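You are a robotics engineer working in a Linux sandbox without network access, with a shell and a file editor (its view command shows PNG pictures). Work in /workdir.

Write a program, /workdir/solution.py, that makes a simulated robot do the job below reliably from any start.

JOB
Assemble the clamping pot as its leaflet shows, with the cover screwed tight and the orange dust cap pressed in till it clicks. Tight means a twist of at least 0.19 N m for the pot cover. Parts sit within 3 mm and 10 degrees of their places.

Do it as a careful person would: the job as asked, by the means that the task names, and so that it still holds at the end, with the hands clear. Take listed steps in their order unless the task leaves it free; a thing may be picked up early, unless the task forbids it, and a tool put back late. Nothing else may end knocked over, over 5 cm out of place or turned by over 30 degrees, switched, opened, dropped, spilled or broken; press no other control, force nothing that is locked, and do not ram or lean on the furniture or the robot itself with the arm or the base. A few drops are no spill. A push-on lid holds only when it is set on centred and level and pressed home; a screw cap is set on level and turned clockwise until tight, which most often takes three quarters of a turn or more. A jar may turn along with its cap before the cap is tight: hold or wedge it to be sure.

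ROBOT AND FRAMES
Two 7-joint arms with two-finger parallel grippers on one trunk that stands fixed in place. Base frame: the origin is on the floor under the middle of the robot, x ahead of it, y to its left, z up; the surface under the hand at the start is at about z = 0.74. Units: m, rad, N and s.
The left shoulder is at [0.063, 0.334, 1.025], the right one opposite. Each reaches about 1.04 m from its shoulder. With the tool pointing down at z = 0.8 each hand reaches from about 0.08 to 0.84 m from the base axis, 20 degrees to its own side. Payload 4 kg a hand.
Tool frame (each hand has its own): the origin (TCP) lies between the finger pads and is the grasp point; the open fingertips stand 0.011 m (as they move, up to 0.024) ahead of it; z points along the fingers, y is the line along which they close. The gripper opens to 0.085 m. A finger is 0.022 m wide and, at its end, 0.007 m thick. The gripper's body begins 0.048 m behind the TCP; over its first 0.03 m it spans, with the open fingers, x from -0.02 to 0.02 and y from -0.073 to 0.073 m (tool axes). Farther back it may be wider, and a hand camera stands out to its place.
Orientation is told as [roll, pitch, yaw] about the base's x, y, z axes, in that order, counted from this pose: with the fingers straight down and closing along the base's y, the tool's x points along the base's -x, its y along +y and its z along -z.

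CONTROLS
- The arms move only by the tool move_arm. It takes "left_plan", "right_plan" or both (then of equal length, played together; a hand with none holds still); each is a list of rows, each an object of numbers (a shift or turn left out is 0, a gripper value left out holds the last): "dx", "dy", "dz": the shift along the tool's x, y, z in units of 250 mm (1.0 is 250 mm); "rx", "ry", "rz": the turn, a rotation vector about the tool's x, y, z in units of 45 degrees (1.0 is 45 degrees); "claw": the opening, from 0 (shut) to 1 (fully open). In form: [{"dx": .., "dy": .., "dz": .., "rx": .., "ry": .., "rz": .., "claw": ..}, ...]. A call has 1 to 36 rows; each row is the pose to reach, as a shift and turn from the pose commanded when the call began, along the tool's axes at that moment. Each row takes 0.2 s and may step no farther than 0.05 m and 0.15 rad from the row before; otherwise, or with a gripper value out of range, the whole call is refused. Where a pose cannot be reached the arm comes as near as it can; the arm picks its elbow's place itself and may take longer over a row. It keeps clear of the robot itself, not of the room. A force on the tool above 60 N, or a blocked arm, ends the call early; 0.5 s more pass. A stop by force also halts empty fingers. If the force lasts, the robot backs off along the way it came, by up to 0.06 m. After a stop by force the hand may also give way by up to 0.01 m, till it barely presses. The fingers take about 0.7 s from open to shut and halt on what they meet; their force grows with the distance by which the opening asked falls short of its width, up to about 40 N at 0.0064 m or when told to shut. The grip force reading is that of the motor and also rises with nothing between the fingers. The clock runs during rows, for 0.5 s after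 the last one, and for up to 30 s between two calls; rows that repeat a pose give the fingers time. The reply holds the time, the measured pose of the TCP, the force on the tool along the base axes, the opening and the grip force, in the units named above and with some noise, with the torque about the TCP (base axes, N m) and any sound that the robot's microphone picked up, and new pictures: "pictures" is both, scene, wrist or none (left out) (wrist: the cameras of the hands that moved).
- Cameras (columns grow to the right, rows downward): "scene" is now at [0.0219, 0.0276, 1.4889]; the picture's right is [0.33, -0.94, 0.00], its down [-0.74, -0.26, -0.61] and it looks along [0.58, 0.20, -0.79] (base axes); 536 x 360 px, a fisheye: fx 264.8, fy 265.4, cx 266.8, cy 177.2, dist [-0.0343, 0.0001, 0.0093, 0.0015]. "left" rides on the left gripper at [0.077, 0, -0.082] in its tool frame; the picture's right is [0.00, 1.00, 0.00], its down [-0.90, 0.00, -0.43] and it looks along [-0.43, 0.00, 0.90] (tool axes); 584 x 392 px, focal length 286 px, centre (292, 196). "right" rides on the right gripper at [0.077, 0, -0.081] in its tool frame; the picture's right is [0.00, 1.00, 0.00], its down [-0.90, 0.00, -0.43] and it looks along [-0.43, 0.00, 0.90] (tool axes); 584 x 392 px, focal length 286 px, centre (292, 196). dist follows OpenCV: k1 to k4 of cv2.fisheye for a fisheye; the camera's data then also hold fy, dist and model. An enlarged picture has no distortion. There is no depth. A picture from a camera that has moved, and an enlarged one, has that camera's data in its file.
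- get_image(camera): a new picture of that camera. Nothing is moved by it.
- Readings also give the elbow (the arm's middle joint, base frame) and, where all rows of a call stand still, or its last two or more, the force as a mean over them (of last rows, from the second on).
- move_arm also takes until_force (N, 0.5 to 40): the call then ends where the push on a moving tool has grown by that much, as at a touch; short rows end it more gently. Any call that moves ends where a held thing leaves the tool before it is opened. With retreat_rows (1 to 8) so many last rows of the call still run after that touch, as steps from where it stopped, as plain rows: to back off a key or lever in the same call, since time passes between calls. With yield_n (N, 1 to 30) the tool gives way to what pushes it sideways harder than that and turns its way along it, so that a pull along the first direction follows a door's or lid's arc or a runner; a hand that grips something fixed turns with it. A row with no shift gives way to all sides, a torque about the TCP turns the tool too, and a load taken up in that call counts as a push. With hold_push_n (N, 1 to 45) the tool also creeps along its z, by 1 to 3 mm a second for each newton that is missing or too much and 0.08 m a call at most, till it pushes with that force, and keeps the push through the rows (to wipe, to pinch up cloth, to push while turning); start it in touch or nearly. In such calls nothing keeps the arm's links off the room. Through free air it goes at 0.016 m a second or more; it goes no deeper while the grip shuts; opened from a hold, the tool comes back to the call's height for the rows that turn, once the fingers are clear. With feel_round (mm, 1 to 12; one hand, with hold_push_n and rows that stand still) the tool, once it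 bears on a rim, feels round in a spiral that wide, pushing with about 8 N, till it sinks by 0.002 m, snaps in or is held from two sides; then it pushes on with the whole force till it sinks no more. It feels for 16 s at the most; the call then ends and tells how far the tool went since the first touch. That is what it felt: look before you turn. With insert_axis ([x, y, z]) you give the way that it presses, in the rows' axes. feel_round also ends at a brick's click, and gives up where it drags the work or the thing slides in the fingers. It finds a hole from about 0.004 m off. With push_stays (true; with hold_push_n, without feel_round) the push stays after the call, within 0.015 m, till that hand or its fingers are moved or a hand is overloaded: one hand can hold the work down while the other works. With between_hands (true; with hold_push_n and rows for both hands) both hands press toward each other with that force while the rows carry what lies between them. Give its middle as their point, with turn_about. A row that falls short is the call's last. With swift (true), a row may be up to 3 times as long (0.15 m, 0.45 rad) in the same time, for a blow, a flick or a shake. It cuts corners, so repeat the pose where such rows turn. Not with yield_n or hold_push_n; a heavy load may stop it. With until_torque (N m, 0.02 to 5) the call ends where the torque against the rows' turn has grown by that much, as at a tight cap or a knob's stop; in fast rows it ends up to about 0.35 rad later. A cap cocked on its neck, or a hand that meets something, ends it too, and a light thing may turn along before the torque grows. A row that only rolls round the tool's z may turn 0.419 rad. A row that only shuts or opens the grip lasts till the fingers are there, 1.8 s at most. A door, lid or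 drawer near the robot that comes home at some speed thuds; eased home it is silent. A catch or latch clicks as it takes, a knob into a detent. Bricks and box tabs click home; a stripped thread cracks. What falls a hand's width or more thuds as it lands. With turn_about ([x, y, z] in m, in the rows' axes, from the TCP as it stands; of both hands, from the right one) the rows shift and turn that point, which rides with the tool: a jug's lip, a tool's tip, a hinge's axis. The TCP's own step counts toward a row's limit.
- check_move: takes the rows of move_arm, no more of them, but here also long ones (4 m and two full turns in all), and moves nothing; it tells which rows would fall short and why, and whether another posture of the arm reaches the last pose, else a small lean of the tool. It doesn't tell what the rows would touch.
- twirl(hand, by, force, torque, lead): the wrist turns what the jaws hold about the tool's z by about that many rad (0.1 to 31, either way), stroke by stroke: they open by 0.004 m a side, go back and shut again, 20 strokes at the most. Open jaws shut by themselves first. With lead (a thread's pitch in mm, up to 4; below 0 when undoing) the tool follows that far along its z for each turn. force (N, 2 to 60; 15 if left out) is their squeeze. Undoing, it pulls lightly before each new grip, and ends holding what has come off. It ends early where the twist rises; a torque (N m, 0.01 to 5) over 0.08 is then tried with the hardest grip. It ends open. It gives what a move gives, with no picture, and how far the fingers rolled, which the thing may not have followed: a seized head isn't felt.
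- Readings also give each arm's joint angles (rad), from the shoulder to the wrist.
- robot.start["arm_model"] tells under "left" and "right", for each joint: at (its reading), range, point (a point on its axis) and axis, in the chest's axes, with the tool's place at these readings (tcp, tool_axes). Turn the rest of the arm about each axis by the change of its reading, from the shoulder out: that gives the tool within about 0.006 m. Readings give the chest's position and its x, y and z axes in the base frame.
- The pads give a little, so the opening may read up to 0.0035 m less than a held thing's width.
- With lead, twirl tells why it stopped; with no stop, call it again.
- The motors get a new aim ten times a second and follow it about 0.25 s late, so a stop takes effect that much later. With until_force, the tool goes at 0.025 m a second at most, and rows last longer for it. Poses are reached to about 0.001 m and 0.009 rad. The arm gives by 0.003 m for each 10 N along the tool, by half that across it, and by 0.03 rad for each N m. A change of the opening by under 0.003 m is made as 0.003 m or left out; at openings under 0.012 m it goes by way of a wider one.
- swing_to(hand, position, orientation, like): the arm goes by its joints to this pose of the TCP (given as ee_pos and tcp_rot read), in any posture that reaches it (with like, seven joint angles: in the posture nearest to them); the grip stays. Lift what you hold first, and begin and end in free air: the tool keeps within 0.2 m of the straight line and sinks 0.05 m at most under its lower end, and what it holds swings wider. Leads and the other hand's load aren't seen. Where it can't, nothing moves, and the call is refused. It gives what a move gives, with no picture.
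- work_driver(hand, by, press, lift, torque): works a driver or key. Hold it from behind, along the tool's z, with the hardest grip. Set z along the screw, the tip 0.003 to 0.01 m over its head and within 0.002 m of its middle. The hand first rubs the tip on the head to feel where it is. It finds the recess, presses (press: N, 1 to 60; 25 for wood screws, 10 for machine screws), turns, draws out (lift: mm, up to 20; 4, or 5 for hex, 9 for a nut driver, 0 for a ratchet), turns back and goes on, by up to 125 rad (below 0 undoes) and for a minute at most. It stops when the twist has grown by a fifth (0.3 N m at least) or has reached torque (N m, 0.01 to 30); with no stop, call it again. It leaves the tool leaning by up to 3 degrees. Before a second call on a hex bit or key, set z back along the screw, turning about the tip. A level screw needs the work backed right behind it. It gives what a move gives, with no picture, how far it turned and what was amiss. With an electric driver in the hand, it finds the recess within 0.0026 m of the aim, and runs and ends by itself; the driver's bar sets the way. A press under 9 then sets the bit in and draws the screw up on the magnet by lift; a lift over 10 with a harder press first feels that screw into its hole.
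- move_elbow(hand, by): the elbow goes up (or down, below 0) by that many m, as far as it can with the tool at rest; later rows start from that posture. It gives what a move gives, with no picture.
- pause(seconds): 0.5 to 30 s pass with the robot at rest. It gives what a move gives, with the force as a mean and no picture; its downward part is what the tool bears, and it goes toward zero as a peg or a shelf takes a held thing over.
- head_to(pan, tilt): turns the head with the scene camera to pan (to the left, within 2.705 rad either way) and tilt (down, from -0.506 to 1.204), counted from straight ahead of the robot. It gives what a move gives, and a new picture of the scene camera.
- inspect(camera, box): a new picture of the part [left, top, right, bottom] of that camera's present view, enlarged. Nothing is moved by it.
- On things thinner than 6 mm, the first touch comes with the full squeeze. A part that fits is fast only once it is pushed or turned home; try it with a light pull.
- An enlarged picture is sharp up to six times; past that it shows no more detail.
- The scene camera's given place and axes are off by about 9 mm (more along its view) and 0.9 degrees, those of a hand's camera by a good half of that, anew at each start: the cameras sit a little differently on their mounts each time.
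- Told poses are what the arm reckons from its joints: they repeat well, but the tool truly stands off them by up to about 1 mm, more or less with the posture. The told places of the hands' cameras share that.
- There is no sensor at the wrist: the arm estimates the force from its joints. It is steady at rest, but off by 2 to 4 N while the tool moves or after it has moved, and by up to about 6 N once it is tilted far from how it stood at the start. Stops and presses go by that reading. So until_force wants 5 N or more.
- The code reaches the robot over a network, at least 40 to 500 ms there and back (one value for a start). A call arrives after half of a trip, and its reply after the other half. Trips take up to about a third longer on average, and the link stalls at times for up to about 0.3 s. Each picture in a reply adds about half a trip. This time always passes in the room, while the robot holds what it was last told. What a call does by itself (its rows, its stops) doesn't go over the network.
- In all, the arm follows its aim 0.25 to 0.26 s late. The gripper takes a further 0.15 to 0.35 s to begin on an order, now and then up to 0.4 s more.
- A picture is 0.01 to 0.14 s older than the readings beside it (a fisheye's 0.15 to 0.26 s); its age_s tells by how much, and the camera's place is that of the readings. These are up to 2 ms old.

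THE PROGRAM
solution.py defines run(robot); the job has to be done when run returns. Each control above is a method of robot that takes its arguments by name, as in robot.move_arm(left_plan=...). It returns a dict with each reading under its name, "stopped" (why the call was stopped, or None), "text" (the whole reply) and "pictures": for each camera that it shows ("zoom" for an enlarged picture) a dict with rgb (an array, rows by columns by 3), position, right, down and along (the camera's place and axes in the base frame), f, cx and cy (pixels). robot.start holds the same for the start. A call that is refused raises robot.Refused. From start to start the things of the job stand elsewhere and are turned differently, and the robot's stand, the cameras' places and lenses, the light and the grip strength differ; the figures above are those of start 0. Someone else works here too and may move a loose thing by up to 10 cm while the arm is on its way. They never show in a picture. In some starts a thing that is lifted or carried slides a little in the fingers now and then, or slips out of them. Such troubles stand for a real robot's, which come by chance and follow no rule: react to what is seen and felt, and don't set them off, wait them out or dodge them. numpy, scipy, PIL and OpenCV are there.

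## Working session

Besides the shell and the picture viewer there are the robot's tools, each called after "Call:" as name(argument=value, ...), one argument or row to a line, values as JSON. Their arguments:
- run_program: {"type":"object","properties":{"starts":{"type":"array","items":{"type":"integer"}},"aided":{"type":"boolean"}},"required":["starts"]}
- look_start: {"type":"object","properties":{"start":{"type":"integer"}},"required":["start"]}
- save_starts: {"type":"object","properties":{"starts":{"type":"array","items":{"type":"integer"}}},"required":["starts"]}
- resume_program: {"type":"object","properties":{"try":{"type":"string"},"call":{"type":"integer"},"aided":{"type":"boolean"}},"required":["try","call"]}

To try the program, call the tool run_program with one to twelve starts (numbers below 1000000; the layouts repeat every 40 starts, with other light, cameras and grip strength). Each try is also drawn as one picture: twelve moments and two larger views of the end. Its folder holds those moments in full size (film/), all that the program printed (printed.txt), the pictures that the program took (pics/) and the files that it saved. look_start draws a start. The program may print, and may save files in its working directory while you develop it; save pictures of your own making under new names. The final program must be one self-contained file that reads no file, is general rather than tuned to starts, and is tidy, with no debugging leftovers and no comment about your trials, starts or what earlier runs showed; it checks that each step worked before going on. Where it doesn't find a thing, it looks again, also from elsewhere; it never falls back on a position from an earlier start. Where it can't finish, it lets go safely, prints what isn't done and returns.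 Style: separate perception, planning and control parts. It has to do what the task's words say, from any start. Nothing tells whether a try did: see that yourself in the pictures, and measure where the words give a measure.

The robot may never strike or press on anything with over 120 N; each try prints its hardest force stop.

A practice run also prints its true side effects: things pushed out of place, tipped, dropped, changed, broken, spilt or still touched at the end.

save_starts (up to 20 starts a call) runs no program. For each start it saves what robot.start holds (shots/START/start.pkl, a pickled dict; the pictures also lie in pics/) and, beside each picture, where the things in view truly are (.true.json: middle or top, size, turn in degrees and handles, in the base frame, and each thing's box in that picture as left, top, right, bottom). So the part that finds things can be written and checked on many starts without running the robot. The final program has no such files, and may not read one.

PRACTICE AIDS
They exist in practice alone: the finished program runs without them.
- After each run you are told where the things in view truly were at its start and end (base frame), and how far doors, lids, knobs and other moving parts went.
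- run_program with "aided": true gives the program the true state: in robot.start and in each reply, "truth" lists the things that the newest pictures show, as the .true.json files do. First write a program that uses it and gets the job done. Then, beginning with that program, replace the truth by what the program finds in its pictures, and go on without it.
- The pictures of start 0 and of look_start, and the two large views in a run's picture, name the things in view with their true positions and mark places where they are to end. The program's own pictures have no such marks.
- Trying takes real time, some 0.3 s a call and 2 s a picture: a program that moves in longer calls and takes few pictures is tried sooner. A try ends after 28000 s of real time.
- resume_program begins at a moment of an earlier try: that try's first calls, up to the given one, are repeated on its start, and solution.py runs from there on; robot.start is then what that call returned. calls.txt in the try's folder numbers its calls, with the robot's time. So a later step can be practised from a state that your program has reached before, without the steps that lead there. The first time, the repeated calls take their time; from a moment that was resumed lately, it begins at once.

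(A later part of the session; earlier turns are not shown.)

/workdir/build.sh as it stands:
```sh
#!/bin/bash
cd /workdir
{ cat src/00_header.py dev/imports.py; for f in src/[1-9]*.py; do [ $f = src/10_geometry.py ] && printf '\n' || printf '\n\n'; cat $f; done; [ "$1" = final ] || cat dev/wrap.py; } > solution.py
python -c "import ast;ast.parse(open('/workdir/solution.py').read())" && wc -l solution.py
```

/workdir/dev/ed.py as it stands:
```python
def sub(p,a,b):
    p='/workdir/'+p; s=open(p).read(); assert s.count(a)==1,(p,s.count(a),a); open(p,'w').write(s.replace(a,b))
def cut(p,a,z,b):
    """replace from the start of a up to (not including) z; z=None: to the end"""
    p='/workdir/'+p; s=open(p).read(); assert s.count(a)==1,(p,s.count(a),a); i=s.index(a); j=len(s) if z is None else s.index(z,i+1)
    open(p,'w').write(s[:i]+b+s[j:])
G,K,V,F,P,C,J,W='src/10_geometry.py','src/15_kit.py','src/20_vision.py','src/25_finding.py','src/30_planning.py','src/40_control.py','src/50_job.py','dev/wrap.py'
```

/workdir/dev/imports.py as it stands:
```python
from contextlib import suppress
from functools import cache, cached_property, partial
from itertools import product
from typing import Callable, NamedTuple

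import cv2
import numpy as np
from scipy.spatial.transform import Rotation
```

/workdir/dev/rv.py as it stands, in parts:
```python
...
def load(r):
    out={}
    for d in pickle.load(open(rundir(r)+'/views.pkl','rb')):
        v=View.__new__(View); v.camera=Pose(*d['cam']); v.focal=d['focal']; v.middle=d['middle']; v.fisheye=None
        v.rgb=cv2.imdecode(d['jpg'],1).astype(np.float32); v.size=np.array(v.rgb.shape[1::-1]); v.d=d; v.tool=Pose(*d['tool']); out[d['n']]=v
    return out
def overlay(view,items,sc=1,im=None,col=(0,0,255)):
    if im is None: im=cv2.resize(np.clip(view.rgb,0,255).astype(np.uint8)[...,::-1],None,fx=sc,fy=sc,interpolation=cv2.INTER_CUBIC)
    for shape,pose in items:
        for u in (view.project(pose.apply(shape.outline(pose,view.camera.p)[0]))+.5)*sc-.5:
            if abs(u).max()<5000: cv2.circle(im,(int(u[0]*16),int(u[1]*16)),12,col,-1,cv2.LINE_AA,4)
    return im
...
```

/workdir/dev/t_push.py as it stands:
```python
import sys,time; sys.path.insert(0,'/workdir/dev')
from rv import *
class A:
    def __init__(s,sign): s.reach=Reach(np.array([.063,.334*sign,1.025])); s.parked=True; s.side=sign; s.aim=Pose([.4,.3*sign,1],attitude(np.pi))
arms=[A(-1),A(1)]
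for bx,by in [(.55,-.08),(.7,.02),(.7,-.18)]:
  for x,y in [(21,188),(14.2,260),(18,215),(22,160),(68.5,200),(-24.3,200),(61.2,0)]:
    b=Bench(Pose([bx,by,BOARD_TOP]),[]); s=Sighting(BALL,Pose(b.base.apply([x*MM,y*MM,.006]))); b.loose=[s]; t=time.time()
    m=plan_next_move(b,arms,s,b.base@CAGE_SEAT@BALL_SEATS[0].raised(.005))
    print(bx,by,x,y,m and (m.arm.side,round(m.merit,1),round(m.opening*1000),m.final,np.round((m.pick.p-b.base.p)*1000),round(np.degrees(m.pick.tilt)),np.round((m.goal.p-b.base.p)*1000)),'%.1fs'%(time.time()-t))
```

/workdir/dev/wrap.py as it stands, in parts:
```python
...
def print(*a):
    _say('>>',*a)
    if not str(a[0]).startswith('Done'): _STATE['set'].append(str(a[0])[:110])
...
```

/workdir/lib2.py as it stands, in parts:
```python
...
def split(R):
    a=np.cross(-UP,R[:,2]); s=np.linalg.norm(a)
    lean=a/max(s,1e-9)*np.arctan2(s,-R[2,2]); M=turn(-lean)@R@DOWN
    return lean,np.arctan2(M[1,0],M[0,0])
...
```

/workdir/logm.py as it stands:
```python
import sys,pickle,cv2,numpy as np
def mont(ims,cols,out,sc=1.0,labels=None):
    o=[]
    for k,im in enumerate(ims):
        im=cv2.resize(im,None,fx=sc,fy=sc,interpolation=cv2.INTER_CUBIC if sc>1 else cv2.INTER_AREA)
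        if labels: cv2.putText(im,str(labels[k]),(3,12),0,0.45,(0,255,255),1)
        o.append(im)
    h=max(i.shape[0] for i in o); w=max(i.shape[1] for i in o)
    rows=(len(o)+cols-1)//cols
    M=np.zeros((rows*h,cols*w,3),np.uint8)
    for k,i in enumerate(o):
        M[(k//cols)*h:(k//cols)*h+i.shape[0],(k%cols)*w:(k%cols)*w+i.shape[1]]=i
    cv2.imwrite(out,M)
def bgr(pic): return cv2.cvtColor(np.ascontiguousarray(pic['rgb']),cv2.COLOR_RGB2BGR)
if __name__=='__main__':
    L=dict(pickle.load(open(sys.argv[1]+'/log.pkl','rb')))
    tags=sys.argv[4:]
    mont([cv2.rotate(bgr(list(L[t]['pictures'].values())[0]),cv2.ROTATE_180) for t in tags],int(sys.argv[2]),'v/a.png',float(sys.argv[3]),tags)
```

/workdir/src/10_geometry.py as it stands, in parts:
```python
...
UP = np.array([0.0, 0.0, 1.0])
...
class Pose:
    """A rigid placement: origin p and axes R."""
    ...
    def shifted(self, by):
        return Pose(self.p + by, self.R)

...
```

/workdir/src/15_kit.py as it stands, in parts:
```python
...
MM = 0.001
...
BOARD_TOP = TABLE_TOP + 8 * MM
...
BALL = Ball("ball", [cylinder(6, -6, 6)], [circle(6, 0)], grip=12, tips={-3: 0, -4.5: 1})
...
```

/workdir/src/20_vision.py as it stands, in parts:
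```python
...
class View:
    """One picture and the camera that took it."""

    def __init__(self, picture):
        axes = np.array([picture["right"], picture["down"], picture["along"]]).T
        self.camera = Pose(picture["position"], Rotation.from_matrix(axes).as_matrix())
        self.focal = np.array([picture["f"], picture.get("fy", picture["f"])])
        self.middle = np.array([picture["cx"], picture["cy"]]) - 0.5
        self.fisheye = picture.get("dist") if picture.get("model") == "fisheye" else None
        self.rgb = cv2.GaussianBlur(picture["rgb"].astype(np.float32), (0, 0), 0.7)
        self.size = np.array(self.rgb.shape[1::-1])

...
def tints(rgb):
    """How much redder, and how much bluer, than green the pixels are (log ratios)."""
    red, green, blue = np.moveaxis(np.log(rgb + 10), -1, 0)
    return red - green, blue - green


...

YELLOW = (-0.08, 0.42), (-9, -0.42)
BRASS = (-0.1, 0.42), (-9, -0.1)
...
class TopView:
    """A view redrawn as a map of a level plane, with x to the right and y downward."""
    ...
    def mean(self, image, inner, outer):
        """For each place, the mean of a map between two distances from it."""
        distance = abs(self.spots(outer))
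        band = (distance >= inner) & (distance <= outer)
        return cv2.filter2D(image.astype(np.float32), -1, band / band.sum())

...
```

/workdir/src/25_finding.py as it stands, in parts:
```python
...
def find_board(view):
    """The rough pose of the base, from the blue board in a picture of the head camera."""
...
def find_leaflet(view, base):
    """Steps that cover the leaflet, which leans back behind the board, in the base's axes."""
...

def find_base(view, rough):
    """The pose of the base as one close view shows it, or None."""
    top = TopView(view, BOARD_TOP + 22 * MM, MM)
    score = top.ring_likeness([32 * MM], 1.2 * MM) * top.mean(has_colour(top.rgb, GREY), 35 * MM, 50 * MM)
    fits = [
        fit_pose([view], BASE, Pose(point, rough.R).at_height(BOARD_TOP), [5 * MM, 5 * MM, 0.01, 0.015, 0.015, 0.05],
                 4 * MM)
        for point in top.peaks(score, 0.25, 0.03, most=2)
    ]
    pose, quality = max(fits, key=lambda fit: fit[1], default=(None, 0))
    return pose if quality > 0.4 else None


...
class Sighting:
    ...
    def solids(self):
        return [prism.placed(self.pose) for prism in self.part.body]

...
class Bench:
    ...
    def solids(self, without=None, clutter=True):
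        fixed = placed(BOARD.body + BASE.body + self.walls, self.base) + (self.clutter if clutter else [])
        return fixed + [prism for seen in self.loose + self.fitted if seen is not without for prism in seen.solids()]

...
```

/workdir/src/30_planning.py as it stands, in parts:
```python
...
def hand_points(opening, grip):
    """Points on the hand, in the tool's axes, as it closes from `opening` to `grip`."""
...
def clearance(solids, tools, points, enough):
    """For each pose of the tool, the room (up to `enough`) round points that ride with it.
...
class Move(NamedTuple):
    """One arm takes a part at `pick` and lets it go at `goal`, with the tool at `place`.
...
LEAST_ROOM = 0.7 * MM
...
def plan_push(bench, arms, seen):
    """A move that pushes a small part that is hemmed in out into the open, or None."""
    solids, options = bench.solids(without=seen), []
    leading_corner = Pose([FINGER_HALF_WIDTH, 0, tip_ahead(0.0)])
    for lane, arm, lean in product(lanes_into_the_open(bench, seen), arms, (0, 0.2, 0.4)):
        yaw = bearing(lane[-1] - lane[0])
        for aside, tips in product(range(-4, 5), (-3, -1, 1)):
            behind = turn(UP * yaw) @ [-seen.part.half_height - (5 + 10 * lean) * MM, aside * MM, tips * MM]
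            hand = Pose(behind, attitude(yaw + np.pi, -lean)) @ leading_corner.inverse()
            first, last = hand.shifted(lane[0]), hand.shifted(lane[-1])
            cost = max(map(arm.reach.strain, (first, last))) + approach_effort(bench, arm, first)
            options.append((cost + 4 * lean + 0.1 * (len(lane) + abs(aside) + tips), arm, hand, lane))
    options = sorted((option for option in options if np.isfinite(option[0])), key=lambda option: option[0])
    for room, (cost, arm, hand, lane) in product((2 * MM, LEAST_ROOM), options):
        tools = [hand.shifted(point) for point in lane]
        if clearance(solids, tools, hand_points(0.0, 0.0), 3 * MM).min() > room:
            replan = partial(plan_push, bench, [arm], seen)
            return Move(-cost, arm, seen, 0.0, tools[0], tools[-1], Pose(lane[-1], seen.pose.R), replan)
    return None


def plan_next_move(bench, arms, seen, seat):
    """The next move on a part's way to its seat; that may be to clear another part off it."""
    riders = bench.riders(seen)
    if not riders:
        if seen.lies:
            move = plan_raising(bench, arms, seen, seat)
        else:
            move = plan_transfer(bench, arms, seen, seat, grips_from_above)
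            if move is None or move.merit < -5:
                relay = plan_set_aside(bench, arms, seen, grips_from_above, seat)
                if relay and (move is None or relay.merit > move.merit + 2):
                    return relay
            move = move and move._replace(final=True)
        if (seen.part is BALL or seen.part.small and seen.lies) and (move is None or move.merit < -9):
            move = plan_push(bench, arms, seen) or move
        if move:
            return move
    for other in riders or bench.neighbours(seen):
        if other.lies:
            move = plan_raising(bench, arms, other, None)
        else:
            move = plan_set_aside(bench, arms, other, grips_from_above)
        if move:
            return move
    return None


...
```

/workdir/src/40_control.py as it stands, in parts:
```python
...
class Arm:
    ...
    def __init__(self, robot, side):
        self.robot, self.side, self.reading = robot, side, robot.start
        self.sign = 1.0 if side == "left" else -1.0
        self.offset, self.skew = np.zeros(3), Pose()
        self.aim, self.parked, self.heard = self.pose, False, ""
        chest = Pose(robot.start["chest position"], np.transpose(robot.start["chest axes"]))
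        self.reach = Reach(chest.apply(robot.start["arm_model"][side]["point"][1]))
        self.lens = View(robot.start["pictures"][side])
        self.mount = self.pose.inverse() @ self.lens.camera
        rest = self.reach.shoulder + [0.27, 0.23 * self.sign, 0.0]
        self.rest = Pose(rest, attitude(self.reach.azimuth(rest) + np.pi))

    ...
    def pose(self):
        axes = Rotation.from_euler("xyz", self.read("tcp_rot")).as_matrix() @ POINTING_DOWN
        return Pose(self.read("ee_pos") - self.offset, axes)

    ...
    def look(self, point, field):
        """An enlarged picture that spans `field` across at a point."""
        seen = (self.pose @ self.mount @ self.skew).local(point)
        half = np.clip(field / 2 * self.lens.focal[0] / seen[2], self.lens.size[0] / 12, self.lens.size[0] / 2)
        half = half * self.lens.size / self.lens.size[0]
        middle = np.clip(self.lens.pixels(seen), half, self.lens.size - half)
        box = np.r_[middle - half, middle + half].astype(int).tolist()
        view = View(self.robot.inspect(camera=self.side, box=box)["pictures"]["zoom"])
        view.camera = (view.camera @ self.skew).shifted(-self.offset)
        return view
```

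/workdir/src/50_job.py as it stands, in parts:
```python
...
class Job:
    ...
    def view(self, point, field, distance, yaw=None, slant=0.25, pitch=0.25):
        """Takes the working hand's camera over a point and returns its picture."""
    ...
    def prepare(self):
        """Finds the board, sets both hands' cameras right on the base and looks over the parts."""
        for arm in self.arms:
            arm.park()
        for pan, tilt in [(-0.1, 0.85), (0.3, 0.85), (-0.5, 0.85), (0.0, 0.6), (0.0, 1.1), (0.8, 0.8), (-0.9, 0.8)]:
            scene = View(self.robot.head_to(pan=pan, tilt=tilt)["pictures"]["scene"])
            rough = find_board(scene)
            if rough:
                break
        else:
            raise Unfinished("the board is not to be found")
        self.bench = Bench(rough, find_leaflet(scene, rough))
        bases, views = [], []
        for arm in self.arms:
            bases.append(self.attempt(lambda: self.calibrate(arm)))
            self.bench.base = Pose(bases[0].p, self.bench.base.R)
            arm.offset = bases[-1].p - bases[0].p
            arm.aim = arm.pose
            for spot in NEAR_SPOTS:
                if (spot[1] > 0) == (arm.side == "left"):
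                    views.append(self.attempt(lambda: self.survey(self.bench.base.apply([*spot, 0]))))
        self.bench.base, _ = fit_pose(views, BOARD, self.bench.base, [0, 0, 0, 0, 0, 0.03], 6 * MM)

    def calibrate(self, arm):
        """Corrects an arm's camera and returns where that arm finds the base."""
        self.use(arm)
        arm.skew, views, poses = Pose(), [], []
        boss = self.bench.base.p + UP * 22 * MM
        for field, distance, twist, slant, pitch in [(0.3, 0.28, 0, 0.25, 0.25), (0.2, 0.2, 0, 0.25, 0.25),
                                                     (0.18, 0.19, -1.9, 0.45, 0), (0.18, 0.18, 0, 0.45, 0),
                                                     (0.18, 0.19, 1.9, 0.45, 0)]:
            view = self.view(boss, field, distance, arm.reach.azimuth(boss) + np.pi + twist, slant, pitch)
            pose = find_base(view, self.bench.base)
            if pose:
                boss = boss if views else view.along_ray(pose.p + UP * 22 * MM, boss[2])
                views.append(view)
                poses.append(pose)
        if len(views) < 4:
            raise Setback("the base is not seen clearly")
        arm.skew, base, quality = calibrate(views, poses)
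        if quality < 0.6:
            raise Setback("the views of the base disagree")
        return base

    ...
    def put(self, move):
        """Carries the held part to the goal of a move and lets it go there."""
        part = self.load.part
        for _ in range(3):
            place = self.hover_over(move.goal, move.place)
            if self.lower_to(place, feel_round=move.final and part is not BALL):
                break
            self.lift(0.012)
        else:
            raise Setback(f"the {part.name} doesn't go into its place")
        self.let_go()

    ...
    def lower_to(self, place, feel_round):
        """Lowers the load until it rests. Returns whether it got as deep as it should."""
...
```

```bash
cd /workdir && for s in 213 216 220 221; do echo $s $(grep empty runs/054_start$s/log.txt | awk '{print $4}' | tr '\n' ' '); done; head -12 runs/054_start224/log.txt | cut -c1-160; echo; grep -A7 "open 0 " runs/054_start222/log.txt | cut -c1-170 | head -36; echo; grep -B16 -m1 "!" runs/054_start217/log.txt | cut -c1-170; python - <<'EOF'
import sys; sys.path.insert(0,'/workdir/dev')
from rv import *
V=load('54_224'); k=list(V)[:5]; print(k)
sc=cv2.imread(sorted(glob.glob('/workdir/runs/054_start224/pics/*scene.png'))[-1])
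mont([cv2.resize(sc,(350,235))]+[overlay(V[n],[],.6) for n in k],3,'/workdir/v/a.png',1.0,['scene']+[str(n) for n in k])
EOF
```

```text
213 3 2 1 0 0 0 2 1 0 0 0
216 3 2 1 0 0 0 2 1 0 0 0
220 3 2 1 0 0 0 2 1 0 0 0
221 3 2 1 0 0 0 2 1 0 0 0
   7.7 #1 park right [-0.48, 0.14, 0.27, 1.78, -0.04, 1.22, 0.06]
  16.4 #2 park left [-0.58, 0.14, 0.17, 1.78, -0.03, 1.22, 0.05]
  38.4 #13    ! the base is not seen clearly q [0.21, 0.88, -0.69, 1.31, 0.57, 1.14, 1.5] at [538.0, -30.0, 860.0]
  38.4 #13 >> Setback: the base is not seen clearly
  61.5 #24    ! the base is not seen clearly q [0.23, 0.87, -0.66, 1.31, 0.55, 1.14, 1.52] at [539.0, -31.0, 860.0]
  61.5 #24 >> Setback: the base is not seen clearly
  84.7 #35    ! the base is not seen clearly q [0.22, 0.87, -0.66, 1.31, 0.54, 1.14, 1.52] at [537.0, -30.0, 860.0]
  84.7 #35 >> Setback: the base is not seen clearly
 105.9 #45    ! the base is not seen clearly q [0.24, 0.86, -0.62, 1.32, 0.51, 1.12, 1.54] at [538.0, -31.0, 861.0]
 105.9 #45 >> Setback: the base is not seen clearly
 105.9 #45 >> Not done: find the base on its board; put the four springs into the base; put the piston on the post; put the cage on the piston; put the three ba
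 113.6 #48 park right [-0.53, 0.15, 0.22, 1.77, -0.03, 1.23, 0.05]

 352.4 #180 MOVE ball left aside merit -2.1 open 0 pick [19.0, 209.8, 29.3] t0 y-90 place [18.9, 124.8, 29.3] t0 y-90
 361.7 #186   feel False dz 0.5 dxy [0.1, 0.1] F [-2.0, -0.0, 0.0]
 364.6 #187    ! the ball can't be pushed on q [0.16, 0.94, -0.49, 1.41, 0.5, 0.92, 0.79] at [569.0, 102.0, 778.0]
 364.6 #187 >> Setback: the ball can't be pushed on
 378.3 #190   see bal[20.8,161.8,6] q0.9 bal[33.9,245.4,18] q0.9
 391.2 #192   measure ball [20.8, 161.6, 6.0] t0 y-0 d [0.1, -0.2, -0.0] q0.59 
 391.2 #192 MOVE ball left aside merit -1.6 open 0 pick [18.9, 183.6, 29.3] t0 y-90 place [18.8, 123.6, 29.3] t0 y-90
 398.6 #197   home [0.2, 0.2, -0.5] 0.003
 400.5 #198   feel False dz 0.7 dxy [0.3, -0.3] F [-1.0, 2.0, 1.0]
 401.6 #199    ! the ball can't be pushed on q [0.16, 0.94, -0.48, 1.41, 0.49, 0.92, 0.8] at [570.0, 101.0, 778.0]
 401.6 #199 >> Setback: the ball can't be pushed on
 418.7 #202   see bal[20.7,161.8,6] q0.9 bal[33.7,245.3,18] q0.9
 433.7 #204   measure ball [20.8, 161.8, 6.0] t0 y0 d [0.1, 0.0, -0.0] q0.61 
 433.7 #204 MOVE ball left aside merit -4.6 open 0 pick [18.8, 183.8, 29.3] t0 y-90 place [18.7, 123.8, 29.3] t0 y-90
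 441.1 #209   home [-0.9, -0.2, -0.2] 0.005
 443.0 #210   feel False dz 0.6 dxy [0.9, -0.2] F [-2.0, 0.0, 3.0]
 444.3 #211    ! the ball can't be pushed on q [0.17, 0.94, -0.48, 1.41, 0.48, 0.92, 0.8] at [569.0, 98.0, 778.0]
 444.3 #211 >> Setback: the ball can't be pushed on
 459.1 #214   see bal[20.8,141.8,6] q0.8
 474.0 #216   measure ball [20.7, 141.5, 6.0] t0 y-1 d [-0.0, -0.4, -0.0] q0.70 
 474.0 #216 MOVE ball left aside merit -1.2 open 0 pick [18.8, 163.5, 29.3] t0 y-90 place [18.7, 123.5, 29.3] t0 y-90
 483.8 #222   feel False dz 0.8 dxy [0.1, -0.2] F [-2.0, 1.0, 1.0]
 493.9 #226   see bal[20.3,103,6] q0.9
 498.8 #228   measure ball [20.3, 102.8, 6.0] t0 y-0 d [-0.0, -0.2, -0.0] q0.89 
 498.8 #228 MOVE ball left final merit -1.1 open 22 pick [20.3, 102.8, 27.5] t0 y-80 place [-9.4, 17.3, 82.5] t0 y-60
 505.8 #233   home [-0.4, 0.1, -0.1] 0.006
 507.8 #234   feel False dz 0.1 dxy [-0.2, 0.3] F [-1.0, -1.0, 1.0]
 509.5 #235   fingers 0.0 -> 12.0

 225.1 #119   feel False dz -0.4 dxy [-0.6, 0.0] F [-1.0, 1.0, 0.0]
 226.7 #120   fingers 0.0 -> 11.6
 228.0 #121   feel False dz 0.3 dxy [-0.6, 0.3] F [-1.0, -0.0, 1.0]
 233.4 #123   inhand d [-0.7, 0.5, -2.2] rot 5.2 q0.86  
 235.7 #125   inhand d [0.3, -0.1, 0.0] rot 0.0 q0.77  
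 239.4 #128   home [0.4, -0.1, 0.6] 0.004
 242.5 #130   feel True dz 5.9 dxy [-0.1, -0.2] F [-1.0, 0.0, 2.0]
 243.9 #131   feel False dz 0.4 dxy [-0.4, -0.1] F [-0.0, 1.0, 1.0]
 245.7 #133   inhand d [-0.2, -0.0, 0.0] rot 0.0 q0.89  
 249.4 #136   home [-0.4, 0.6, -0.2] 0.010
 252.6 #138   feel True dz 5.9 dxy [0.3, 0.2] F [-0.0, 2.0, 0.0]
 254.0 #139   feel False dz -0.2 dxy [-0.6, -0.1] F [-0.0, 2.0, -0.0]
 255.8 #141   inhand d [0.1, 0.2, 0.0] rot 0.0 q0.80  
 259.5 #144   home [0.7, -0.1, -0.2] 0.004
 262.8 #146   feel True dz 5.9 dxy [0.0, -0.1] F [-1.0, 1.0, 2.0]
 264.2 #147   feel False dz 0.2 dxy [-0.3, -0.1] F [-1.0, 0.0, 0.0]
 264.2 #147    ! the spring doesn't go into its place q [0.55, 0.78, -0.27, 1.66, 0.29, 0.84, 0.09] at [421.0, 28.0, 788.0]
[5, 7, 9, 11, 13]
```

View /workdir/v/a.png

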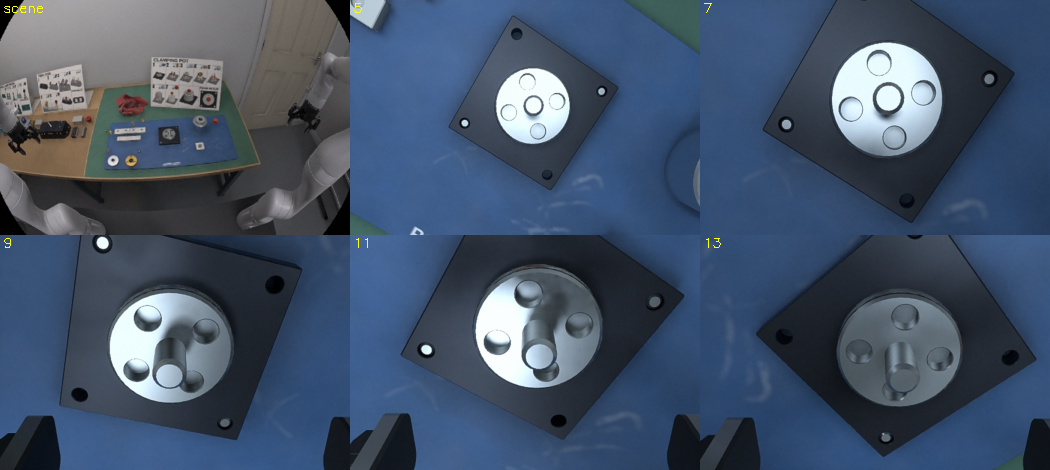

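```bash
cd /workdir && cat > dev/t_cast.py <<'EOF'
import sys,re; sys.path.insert(0,'/workdir/dev')
from rv import *
rows=[]
for d in sorted(glob.glob('/workdir/runs/0[235][0-9]_start*')):
    if not os.path.exists(d+'/views.pkl') or int(d.split('/')[-1][:3]) not in (28,30,34,49,52,54): continue
    D=pickle.load(open(d+'/views.pkl','rb'))
    for side in ('right','left'):
        L=[x for x in D if x['side']==side]
        if not L: continue
        out=[]
        for x in L[:5]+L[5::12]:
            rgb=cv2.imdecode(x['jpg'],1).astype(np.float32)[::3,::3]; r,b=tints(rgb); m=(b-r>.45)&(b>.1)
            out.append([np.median(r[m]),np.median(b[m]),m.mean(),np.median(rgb[m][:,1])] if m.mean()>.15 else [np.nan]*4)
        out=np.array(out)
        rgb=cv2.imdecode(L[1]['jpg'],1).astype(np.float32); r,b=tints(rgb); yy,xx=np.mgrid[:392,:584]; rad=np.hypot(xx-292,yy-185)
        pl=(rad>115)&(rad<135)&(b-r<.45); bo=(rad<70)&(rgb.max(-1)<245)
        rows.append([int(d.split('start')[1]),side=='left',*out[0],*np.nanstd(out[:,:2],0),np.median(r[pl]),np.median(b[pl]),np.median(r[bo]),np.median(b[bo])])
R=np.array(rows); np.set_printoptions(precision=2,suppress=True,linewidth=150)
print(len(R)); print('start left board_r board_b frac G | sd_r sd_b | plate r b | boss r b')
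print(np.nanpercentile(R,[0,5,50,95,100],axis=0)); o=np.argsort(R[:,9]); print(R[o[:3]]); print(R[o[-5:]])
for a,b in ((2,8),(3,9)): print(np.polyfit(R[:,b],R[:,a],1),np.std(R[:,a]-R[:,b]),np.median(R[:,a]-R[:,b]))
EOF
python dev/t_cast.py 2>&1 | tail -22
```

```text
115
start left board_r board_b frac G | sd_r sd_b | plate r b | boss r b
[[ 20.     0.    -0.35   0.24   0.18  63.     0.     0.    -0.13   0.02  -0.11  -0.04]
 [ 22.7    0.    -0.29   0.25   0.24  74.     0.01   0.    -0.07   0.04  -0.06  -0.03]
 [ 61.     0.    -0.24   0.27   0.59  87.     0.01   0.01  -0.03   0.08  -0.01   0.  ]
 [221.     1.    -0.22   0.32   0.74 104.5    0.02   0.01   0.02   0.13   0.03   0.05]
 [224.     1.    -0.21   0.36   0.77 113.     0.03   0.02   0.03   0.17   0.04   0.09]]
[[202.     1.      nan    nan    nan    nan   0.01   0.     0.02   0.02   0.02  -0.04]
 [ 49.     0.    -0.23   0.24   0.22  93.     0.     0.     0.01   0.03   0.02  -0.04]
 [213.     0.    -0.22   0.25   0.25  85.     0.01   0.     0.02   0.04   0.03  -0.03]]
[[ 43.     1.    -0.27   0.32   0.69  85.     0.02   0.01  -0.07   0.14  -0.05   0.05]
 [215.     1.    -0.28   0.32   0.71  96.     0.02   0.01  -0.08   0.14  -0.06   0.05]
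 [ 52.     1.    -0.22   0.32   0.7   87.     0.01   0.01  -0.02   0.14   0.     0.04]
 [ 22.     0.    -0.34   0.35   0.73  96.     0.01   0.01  -0.12   0.16  -0.1    0.07]
 [224.     0.    -0.35   0.36   0.77  90.     0.01   0.    -0.13   0.17  -0.11   0.09]]
[nan nan] nan nan
[nan nan] nan nan
```

```bash
cd /workdir && cat > /tmp/e.py <<'EOF'
import sys; sys.path.insert(0,'/workdir/dev')
from ed import *
sub(V,'''    """One picture and the camera that took it."""

    def __init__(self, picture):''','''    """One picture, with its colours set right by `gains`, and the camera that took it."""

    def __init__(self, picture, gains=1.0):''')
sub(V,'''        self.rgb = cv2.GaussianBlur(picture["rgb"].astype(np.float32), (0, 0), 0.7)
''','''        self.rgb = cv2.GaussianBlur(np.minimum(picture["rgb"] * gains, 255).astype(np.float32), (0, 0), 0.7)
''')
sub(V,'''YELLOW = (-0.08''','''def colour_gains(rgb, true_colour=(1.0, 1.0, 1.0)):
    """The gains that undo a camera's colour cast, from pixels that mostly have a known colour."""
    lit = rgb[rgb[..., 1] > 30].astype(float)
    return true_colour / np.median(lit / lit[:, 1:2], axis=0) if len(lit) else np.ones(3)


BOARD_COLOUR = (0.76, 1.0, 1.35)
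# Colours as ranges of the two tints.
YELLOW = (-0.08''')
sub(F,'''def find_base(view, rough):''','''def gains_by_board(view, rough):
    """The colour gains for a view of the base, from the board round it."""
    top = TopView(view, BOARD_TOP, 2 * MM)
    distance = np.linalg.norm(top.points - rough.p, axis=-1)
    return colour_gains(top.rgb[top.valid & (distance > 0.085) & (distance < 0.11)], BOARD_COLOUR)


def find_base(view, rough):''')
sub(C,'self.offset, self.skew = np.zeros(3), Pose()','self.offset, self.skew, self.gains = np.zeros(3), Pose(), np.ones(3)')
sub(C,'["pictures"]["zoom"])','["pictures"]["zoom"], self.gains)')
sub(J,'''            scene = View(self.robot.head_to(pan=pan, tilt=tilt)["pictures"]["scene"])
''','''            picture = self.robot.head_to(pan=pan, tilt=tilt)["pictures"]["scene"]
            scene = View(picture, colour_gains(picture["rgb"]))
''')
sub(J,'''        boss = self.bench.base.p + UP * 22 * MM
''','''        boss = self.bench.base.p + UP * 22 * MM
        arm.gains = arm.gains * gains_by_board(self.view(boss, 0.4, 0.28), self.bench.base)
''')
EOF
python /tmp/e.py; cat > dev/t_cast.py <<'EOF'
import sys,re,json; sys.path.insert(0,'/workdir/dev')
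from rv import *
np.set_printoptions(precision=3,suppress=True,linewidth=150)
H=[];G=[];bad=[]
for d in sorted(glob.glob('/workdir/runs/0[235][0-9]_start*')):
    if not os.path.exists(d+'/views.pkl') or int(d.split('/')[-1][:3]) not in (28,30,34,49,52,54): continue
    f=sorted(glob.glob(d+'/pics/*scene.png'))[-1]; pic=json.load(open(f[:-3]+'json')); pic['rgb']=cv2.imread(f)[...,::-1]
    g=colour_gains(pic['rgb']); row=list(g[[0,2]])
    for gg in (1.0,g):
        v=View(pic,gg); r=find_board(v)
        if r is None: bad.append((d,gg)); row+=[np.nan]*2; continue
        top=TopView(v,BOARD_TOP,4*MM,(r.p[:2]-(.15,.3),r.p[:2]+(.1,.3))); row+=[np.median(t) for t in tints(top.rgb)]
    row.append(len(find_leaflet(v,r))); H.append(row)
    V=load(d)
    for side in ('right','left'):
        L=[v for v in V.values() if v.d['side']==side]
        if L: g=gains_by_board(L[0],r); G.append(g); 
        if L and d.endswith('224'): 
            for v in L[:5]: v.rgb=np.minimum(v.rgb*g,255).astype(np.float32); print(g,find_base(v,r) is not None)
print(bad); print(np.nanpercentile(H,[0,5,50,95,100],axis=0)); print(np.percentile(G,[0,5,50,95,100],axis=0))
EOF
python dev/t_cast.py 2>&1 | tail -22
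```

```text
[1.119 1.    0.914] True
[1.119 1.    0.914] True
[1.119 1.    0.914] True
[1.119 1.    0.914] True
[1.119 1.    0.914] True
[]
[[ 0.932  0.922 -0.361  0.226 -0.279  0.28   5.   ]
 [ 0.949  0.967 -0.309  0.234 -0.266  0.282  5.   ]
 [ 1.     1.012 -0.254  0.279 -0.255  0.288  5.   ]
 [ 1.06   1.059 -0.204  0.325 -0.245  0.296  5.   ]
 [ 1.098  1.07  -0.183  0.376 -0.24   0.3    5.   ]]
[[0.916 1.    0.914]
 [0.938 1.    0.956]
 [0.983 1.    1.009]
 [1.043 1.    1.049]
 [1.119 1.    1.071]]
```

```bash
cd /workdir && cat > /tmp/e.py <<'EOF'
import sys; sys.path.insert(0,'/workdir/dev')
from ed import *
sub(V,'BOARD_COLOUR = (0.76, 1.0, 1.35)','BOARD_COLOUR = (0.77, 1.0, 1.34)')
sub(P,'''    solids, options = bench.solids(without=seen), []
    leading''','''    solids, options, best = bench.solids(without=seen), [], None
    leading''')
cut(P,'    options = sorted((option for option in options if np.isfinite','def plan_next_move','''    for cost, arm, hand, lane in sorted(options, key=lambda option: option[0]):
        if np.isinf(cost) or best and best.merit > -cost:
            break
        tools = [hand.shifted(point) for point in lane]
        room = clearance(solids, tools, hand_points(0.0, 0.0), 2.5 * MM).min()
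        merit = (room - 2.5 * MM) / MM - cost
        if room > LEAST_ROOM and (best is None or merit > best.merit):
            replan = partial(plan_push, bench, [arm], seen)
            best = Move(merit, arm, seen, 0.0, tools[0], tools[-1], Pose(lane[-1], seen.pose.R), replan)
    return best


''')
EOF
python /tmp/e.py; python dev/t_push.py | grep -v True | cut -c1-90 | head -4; grep -B22 -A26 -m1 "!" runs/054_start217/log.txt | grep -v home| cut -c1-170 | sed -n '1,6p;18,50p'; python dev/rv.py 3 .6 54_217 123 133 141
```

```text
0.55 -0.08 21 188 (1, np.float64(-3.9), 0, False, array([ 18., 210.,  31.]), 0, array([ 21
0.55 -0.08 14.2 260 (1, np.float64(-3.9), 0, False, array([ 18., 238.,  31.]), 0, array([ 
0.55 -0.08 18 215 (1, np.float64(-4.1), 0, False, array([ 18., 237.,  31.]), 0, array([ 18
0.55 -0.08 22 160 (1, np.float64(-3.4), 0, False, array([ 18., 182.,  31.]), 0, array([ 22
 206.8 #109   see spr[-14.9,-15.3,24] q0.8 spr[-15.1,14.6,24] q1.0 spr[14.6,14.7,23.9] q0.6
 206.8 #109   empty 1
 211.0 #111   see spr[-46.7,361.3,-2.2]t90 q1.0 bal[-7.1,355.2,-2] q0.7 bal[-108.5,317.4,6] q0.8
 216.4 #113   measure spring [-46.6, 361.3, -2.0] t90 y0 d [0.1, -0.0, 0.2] q0.97 
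 216.4 #113 MOVE spring left aside merit -0.6 open 22 pick [-46.6, 361.3, 19.5] t0 y90 place [-130.1, 59.9, 27.5] t0 y-60
 225.1 #119   feel False dz -0.4 dxy [-0.6, 0.0] F [-1.0, 1.0, 0.0]
 264.2 #147   feel False dz 0.2 dxy [-0.3, -0.1] F [-1.0, 0.0, 0.0]
 264.2 #147    ! the spring doesn't go into its place q [0.55, 0.78, -0.27, 1.66, 0.29, 0.84, 0.09] at [421.0, 28.0, 788.0]
 264.2 #147 >> Setback: the spring doesn't go into its place
 265.9 #149   inhand d [0.1, -0.3, 0.0] rot 0.0 q0.83  
 272.8 #154   feel True dz 6.0 dxy [0.4, -0.3] F [0.0, 2.0, 1.0]
 274.2 #155   fingers 18.0 -> 17.7
 279.8 #158   see spr[-130.7,61,5.9]t90 q0.6
 285.3 #160 park left [-0.51, 0.14, 0.22, 1.78, -0.04, 1.22, 0.04]
 296.8 #164   measure spring [-130.9, 61.9, 6.0] t90 y30 d [-0.2, 0.9, 0.0] q0.80 
 296.8 #164 MOVE spring right aside merit -2.3 open 22 pick [-141.4, 79.9, 23.5] t60 y-60 place [-113.7, 65.9, 31.8] t30 y20
 301.7 #167   feel False dz -0.1 dxy [-0.1, 0.3] F [-2.0, 1.0, -0.0]
 303.3 #168   fingers 0.0 -> 11.6
 304.6 #169   feel False dz 0.7 dxy [0.2, 0.1] F [-2.0, 1.0, -1.0]
 310.0 #171   inhand d [-1.0, -0.5, 0.0] rot 0.0 q0.77  
 317.4 #176   feel True dz 3.8 dxy [0.4, 0.5] F [0.0, -1.0, 4.0]
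 318.9 #177   fingers 18.0 -> 17.7
 325.4 #180   see spr[-155.8,20.8,10.9] q1.0
 327.8 #182   see spr[-155.6,21,10.8] q1.0
 331.3 #184   measure spring [-155.5, 20.9, 11.0] t0 y-0 d [0.1, -0.1, 0.2] q1.00 
 331.3 #184 MOVE spring right final merit -0.4 open 22 pick [-155.5, 20.9, 38.0] t0 y40 place [15.0, -15.0, 51.0] t0 y-40
 339.7 #190   feel False dz -0.4 dxy [0.5, 0.0] F [0.0, 1.0, 3.0]
 341.3 #191   fingers 0.0 -> 12.0
 342.7 #192   feel False dz 0.4 dxy [-0.3, -0.5] F [0.0, -1.0, 0.0]
 346.3 #194   inhand d [-0.1, 0.6, -0.0] rot 0.0 q0.71  
 352.3 #198   feel False dz -0.1 dxy [0.4, 0.4] F [2.0, 0.0, 3.0]
```

View /workdir/v/a.png

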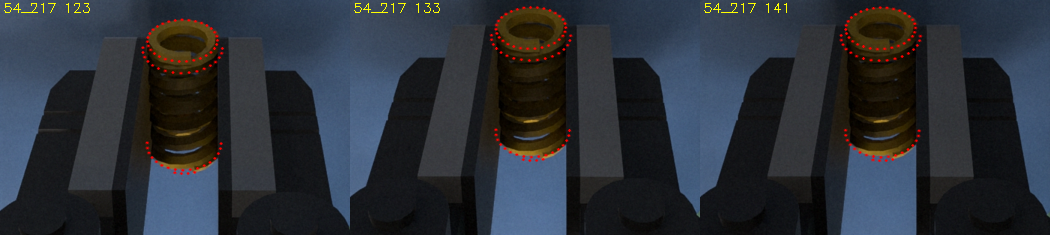

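```bash
cd /workdir && cat > /tmp/e.py <<'EOF'
import sys; sys.path.insert(0,'/workdir/dev')
from ed import *
sub(J,'if self.lower_to(place, feel_round=move.final and part is not BALL):','if self.lower_to(place, feel_round=move.final and part is not BALL) or not move.final:')
EOF
python /tmp/e.py; ./build.sh
```

```text
2134 solution.py
```

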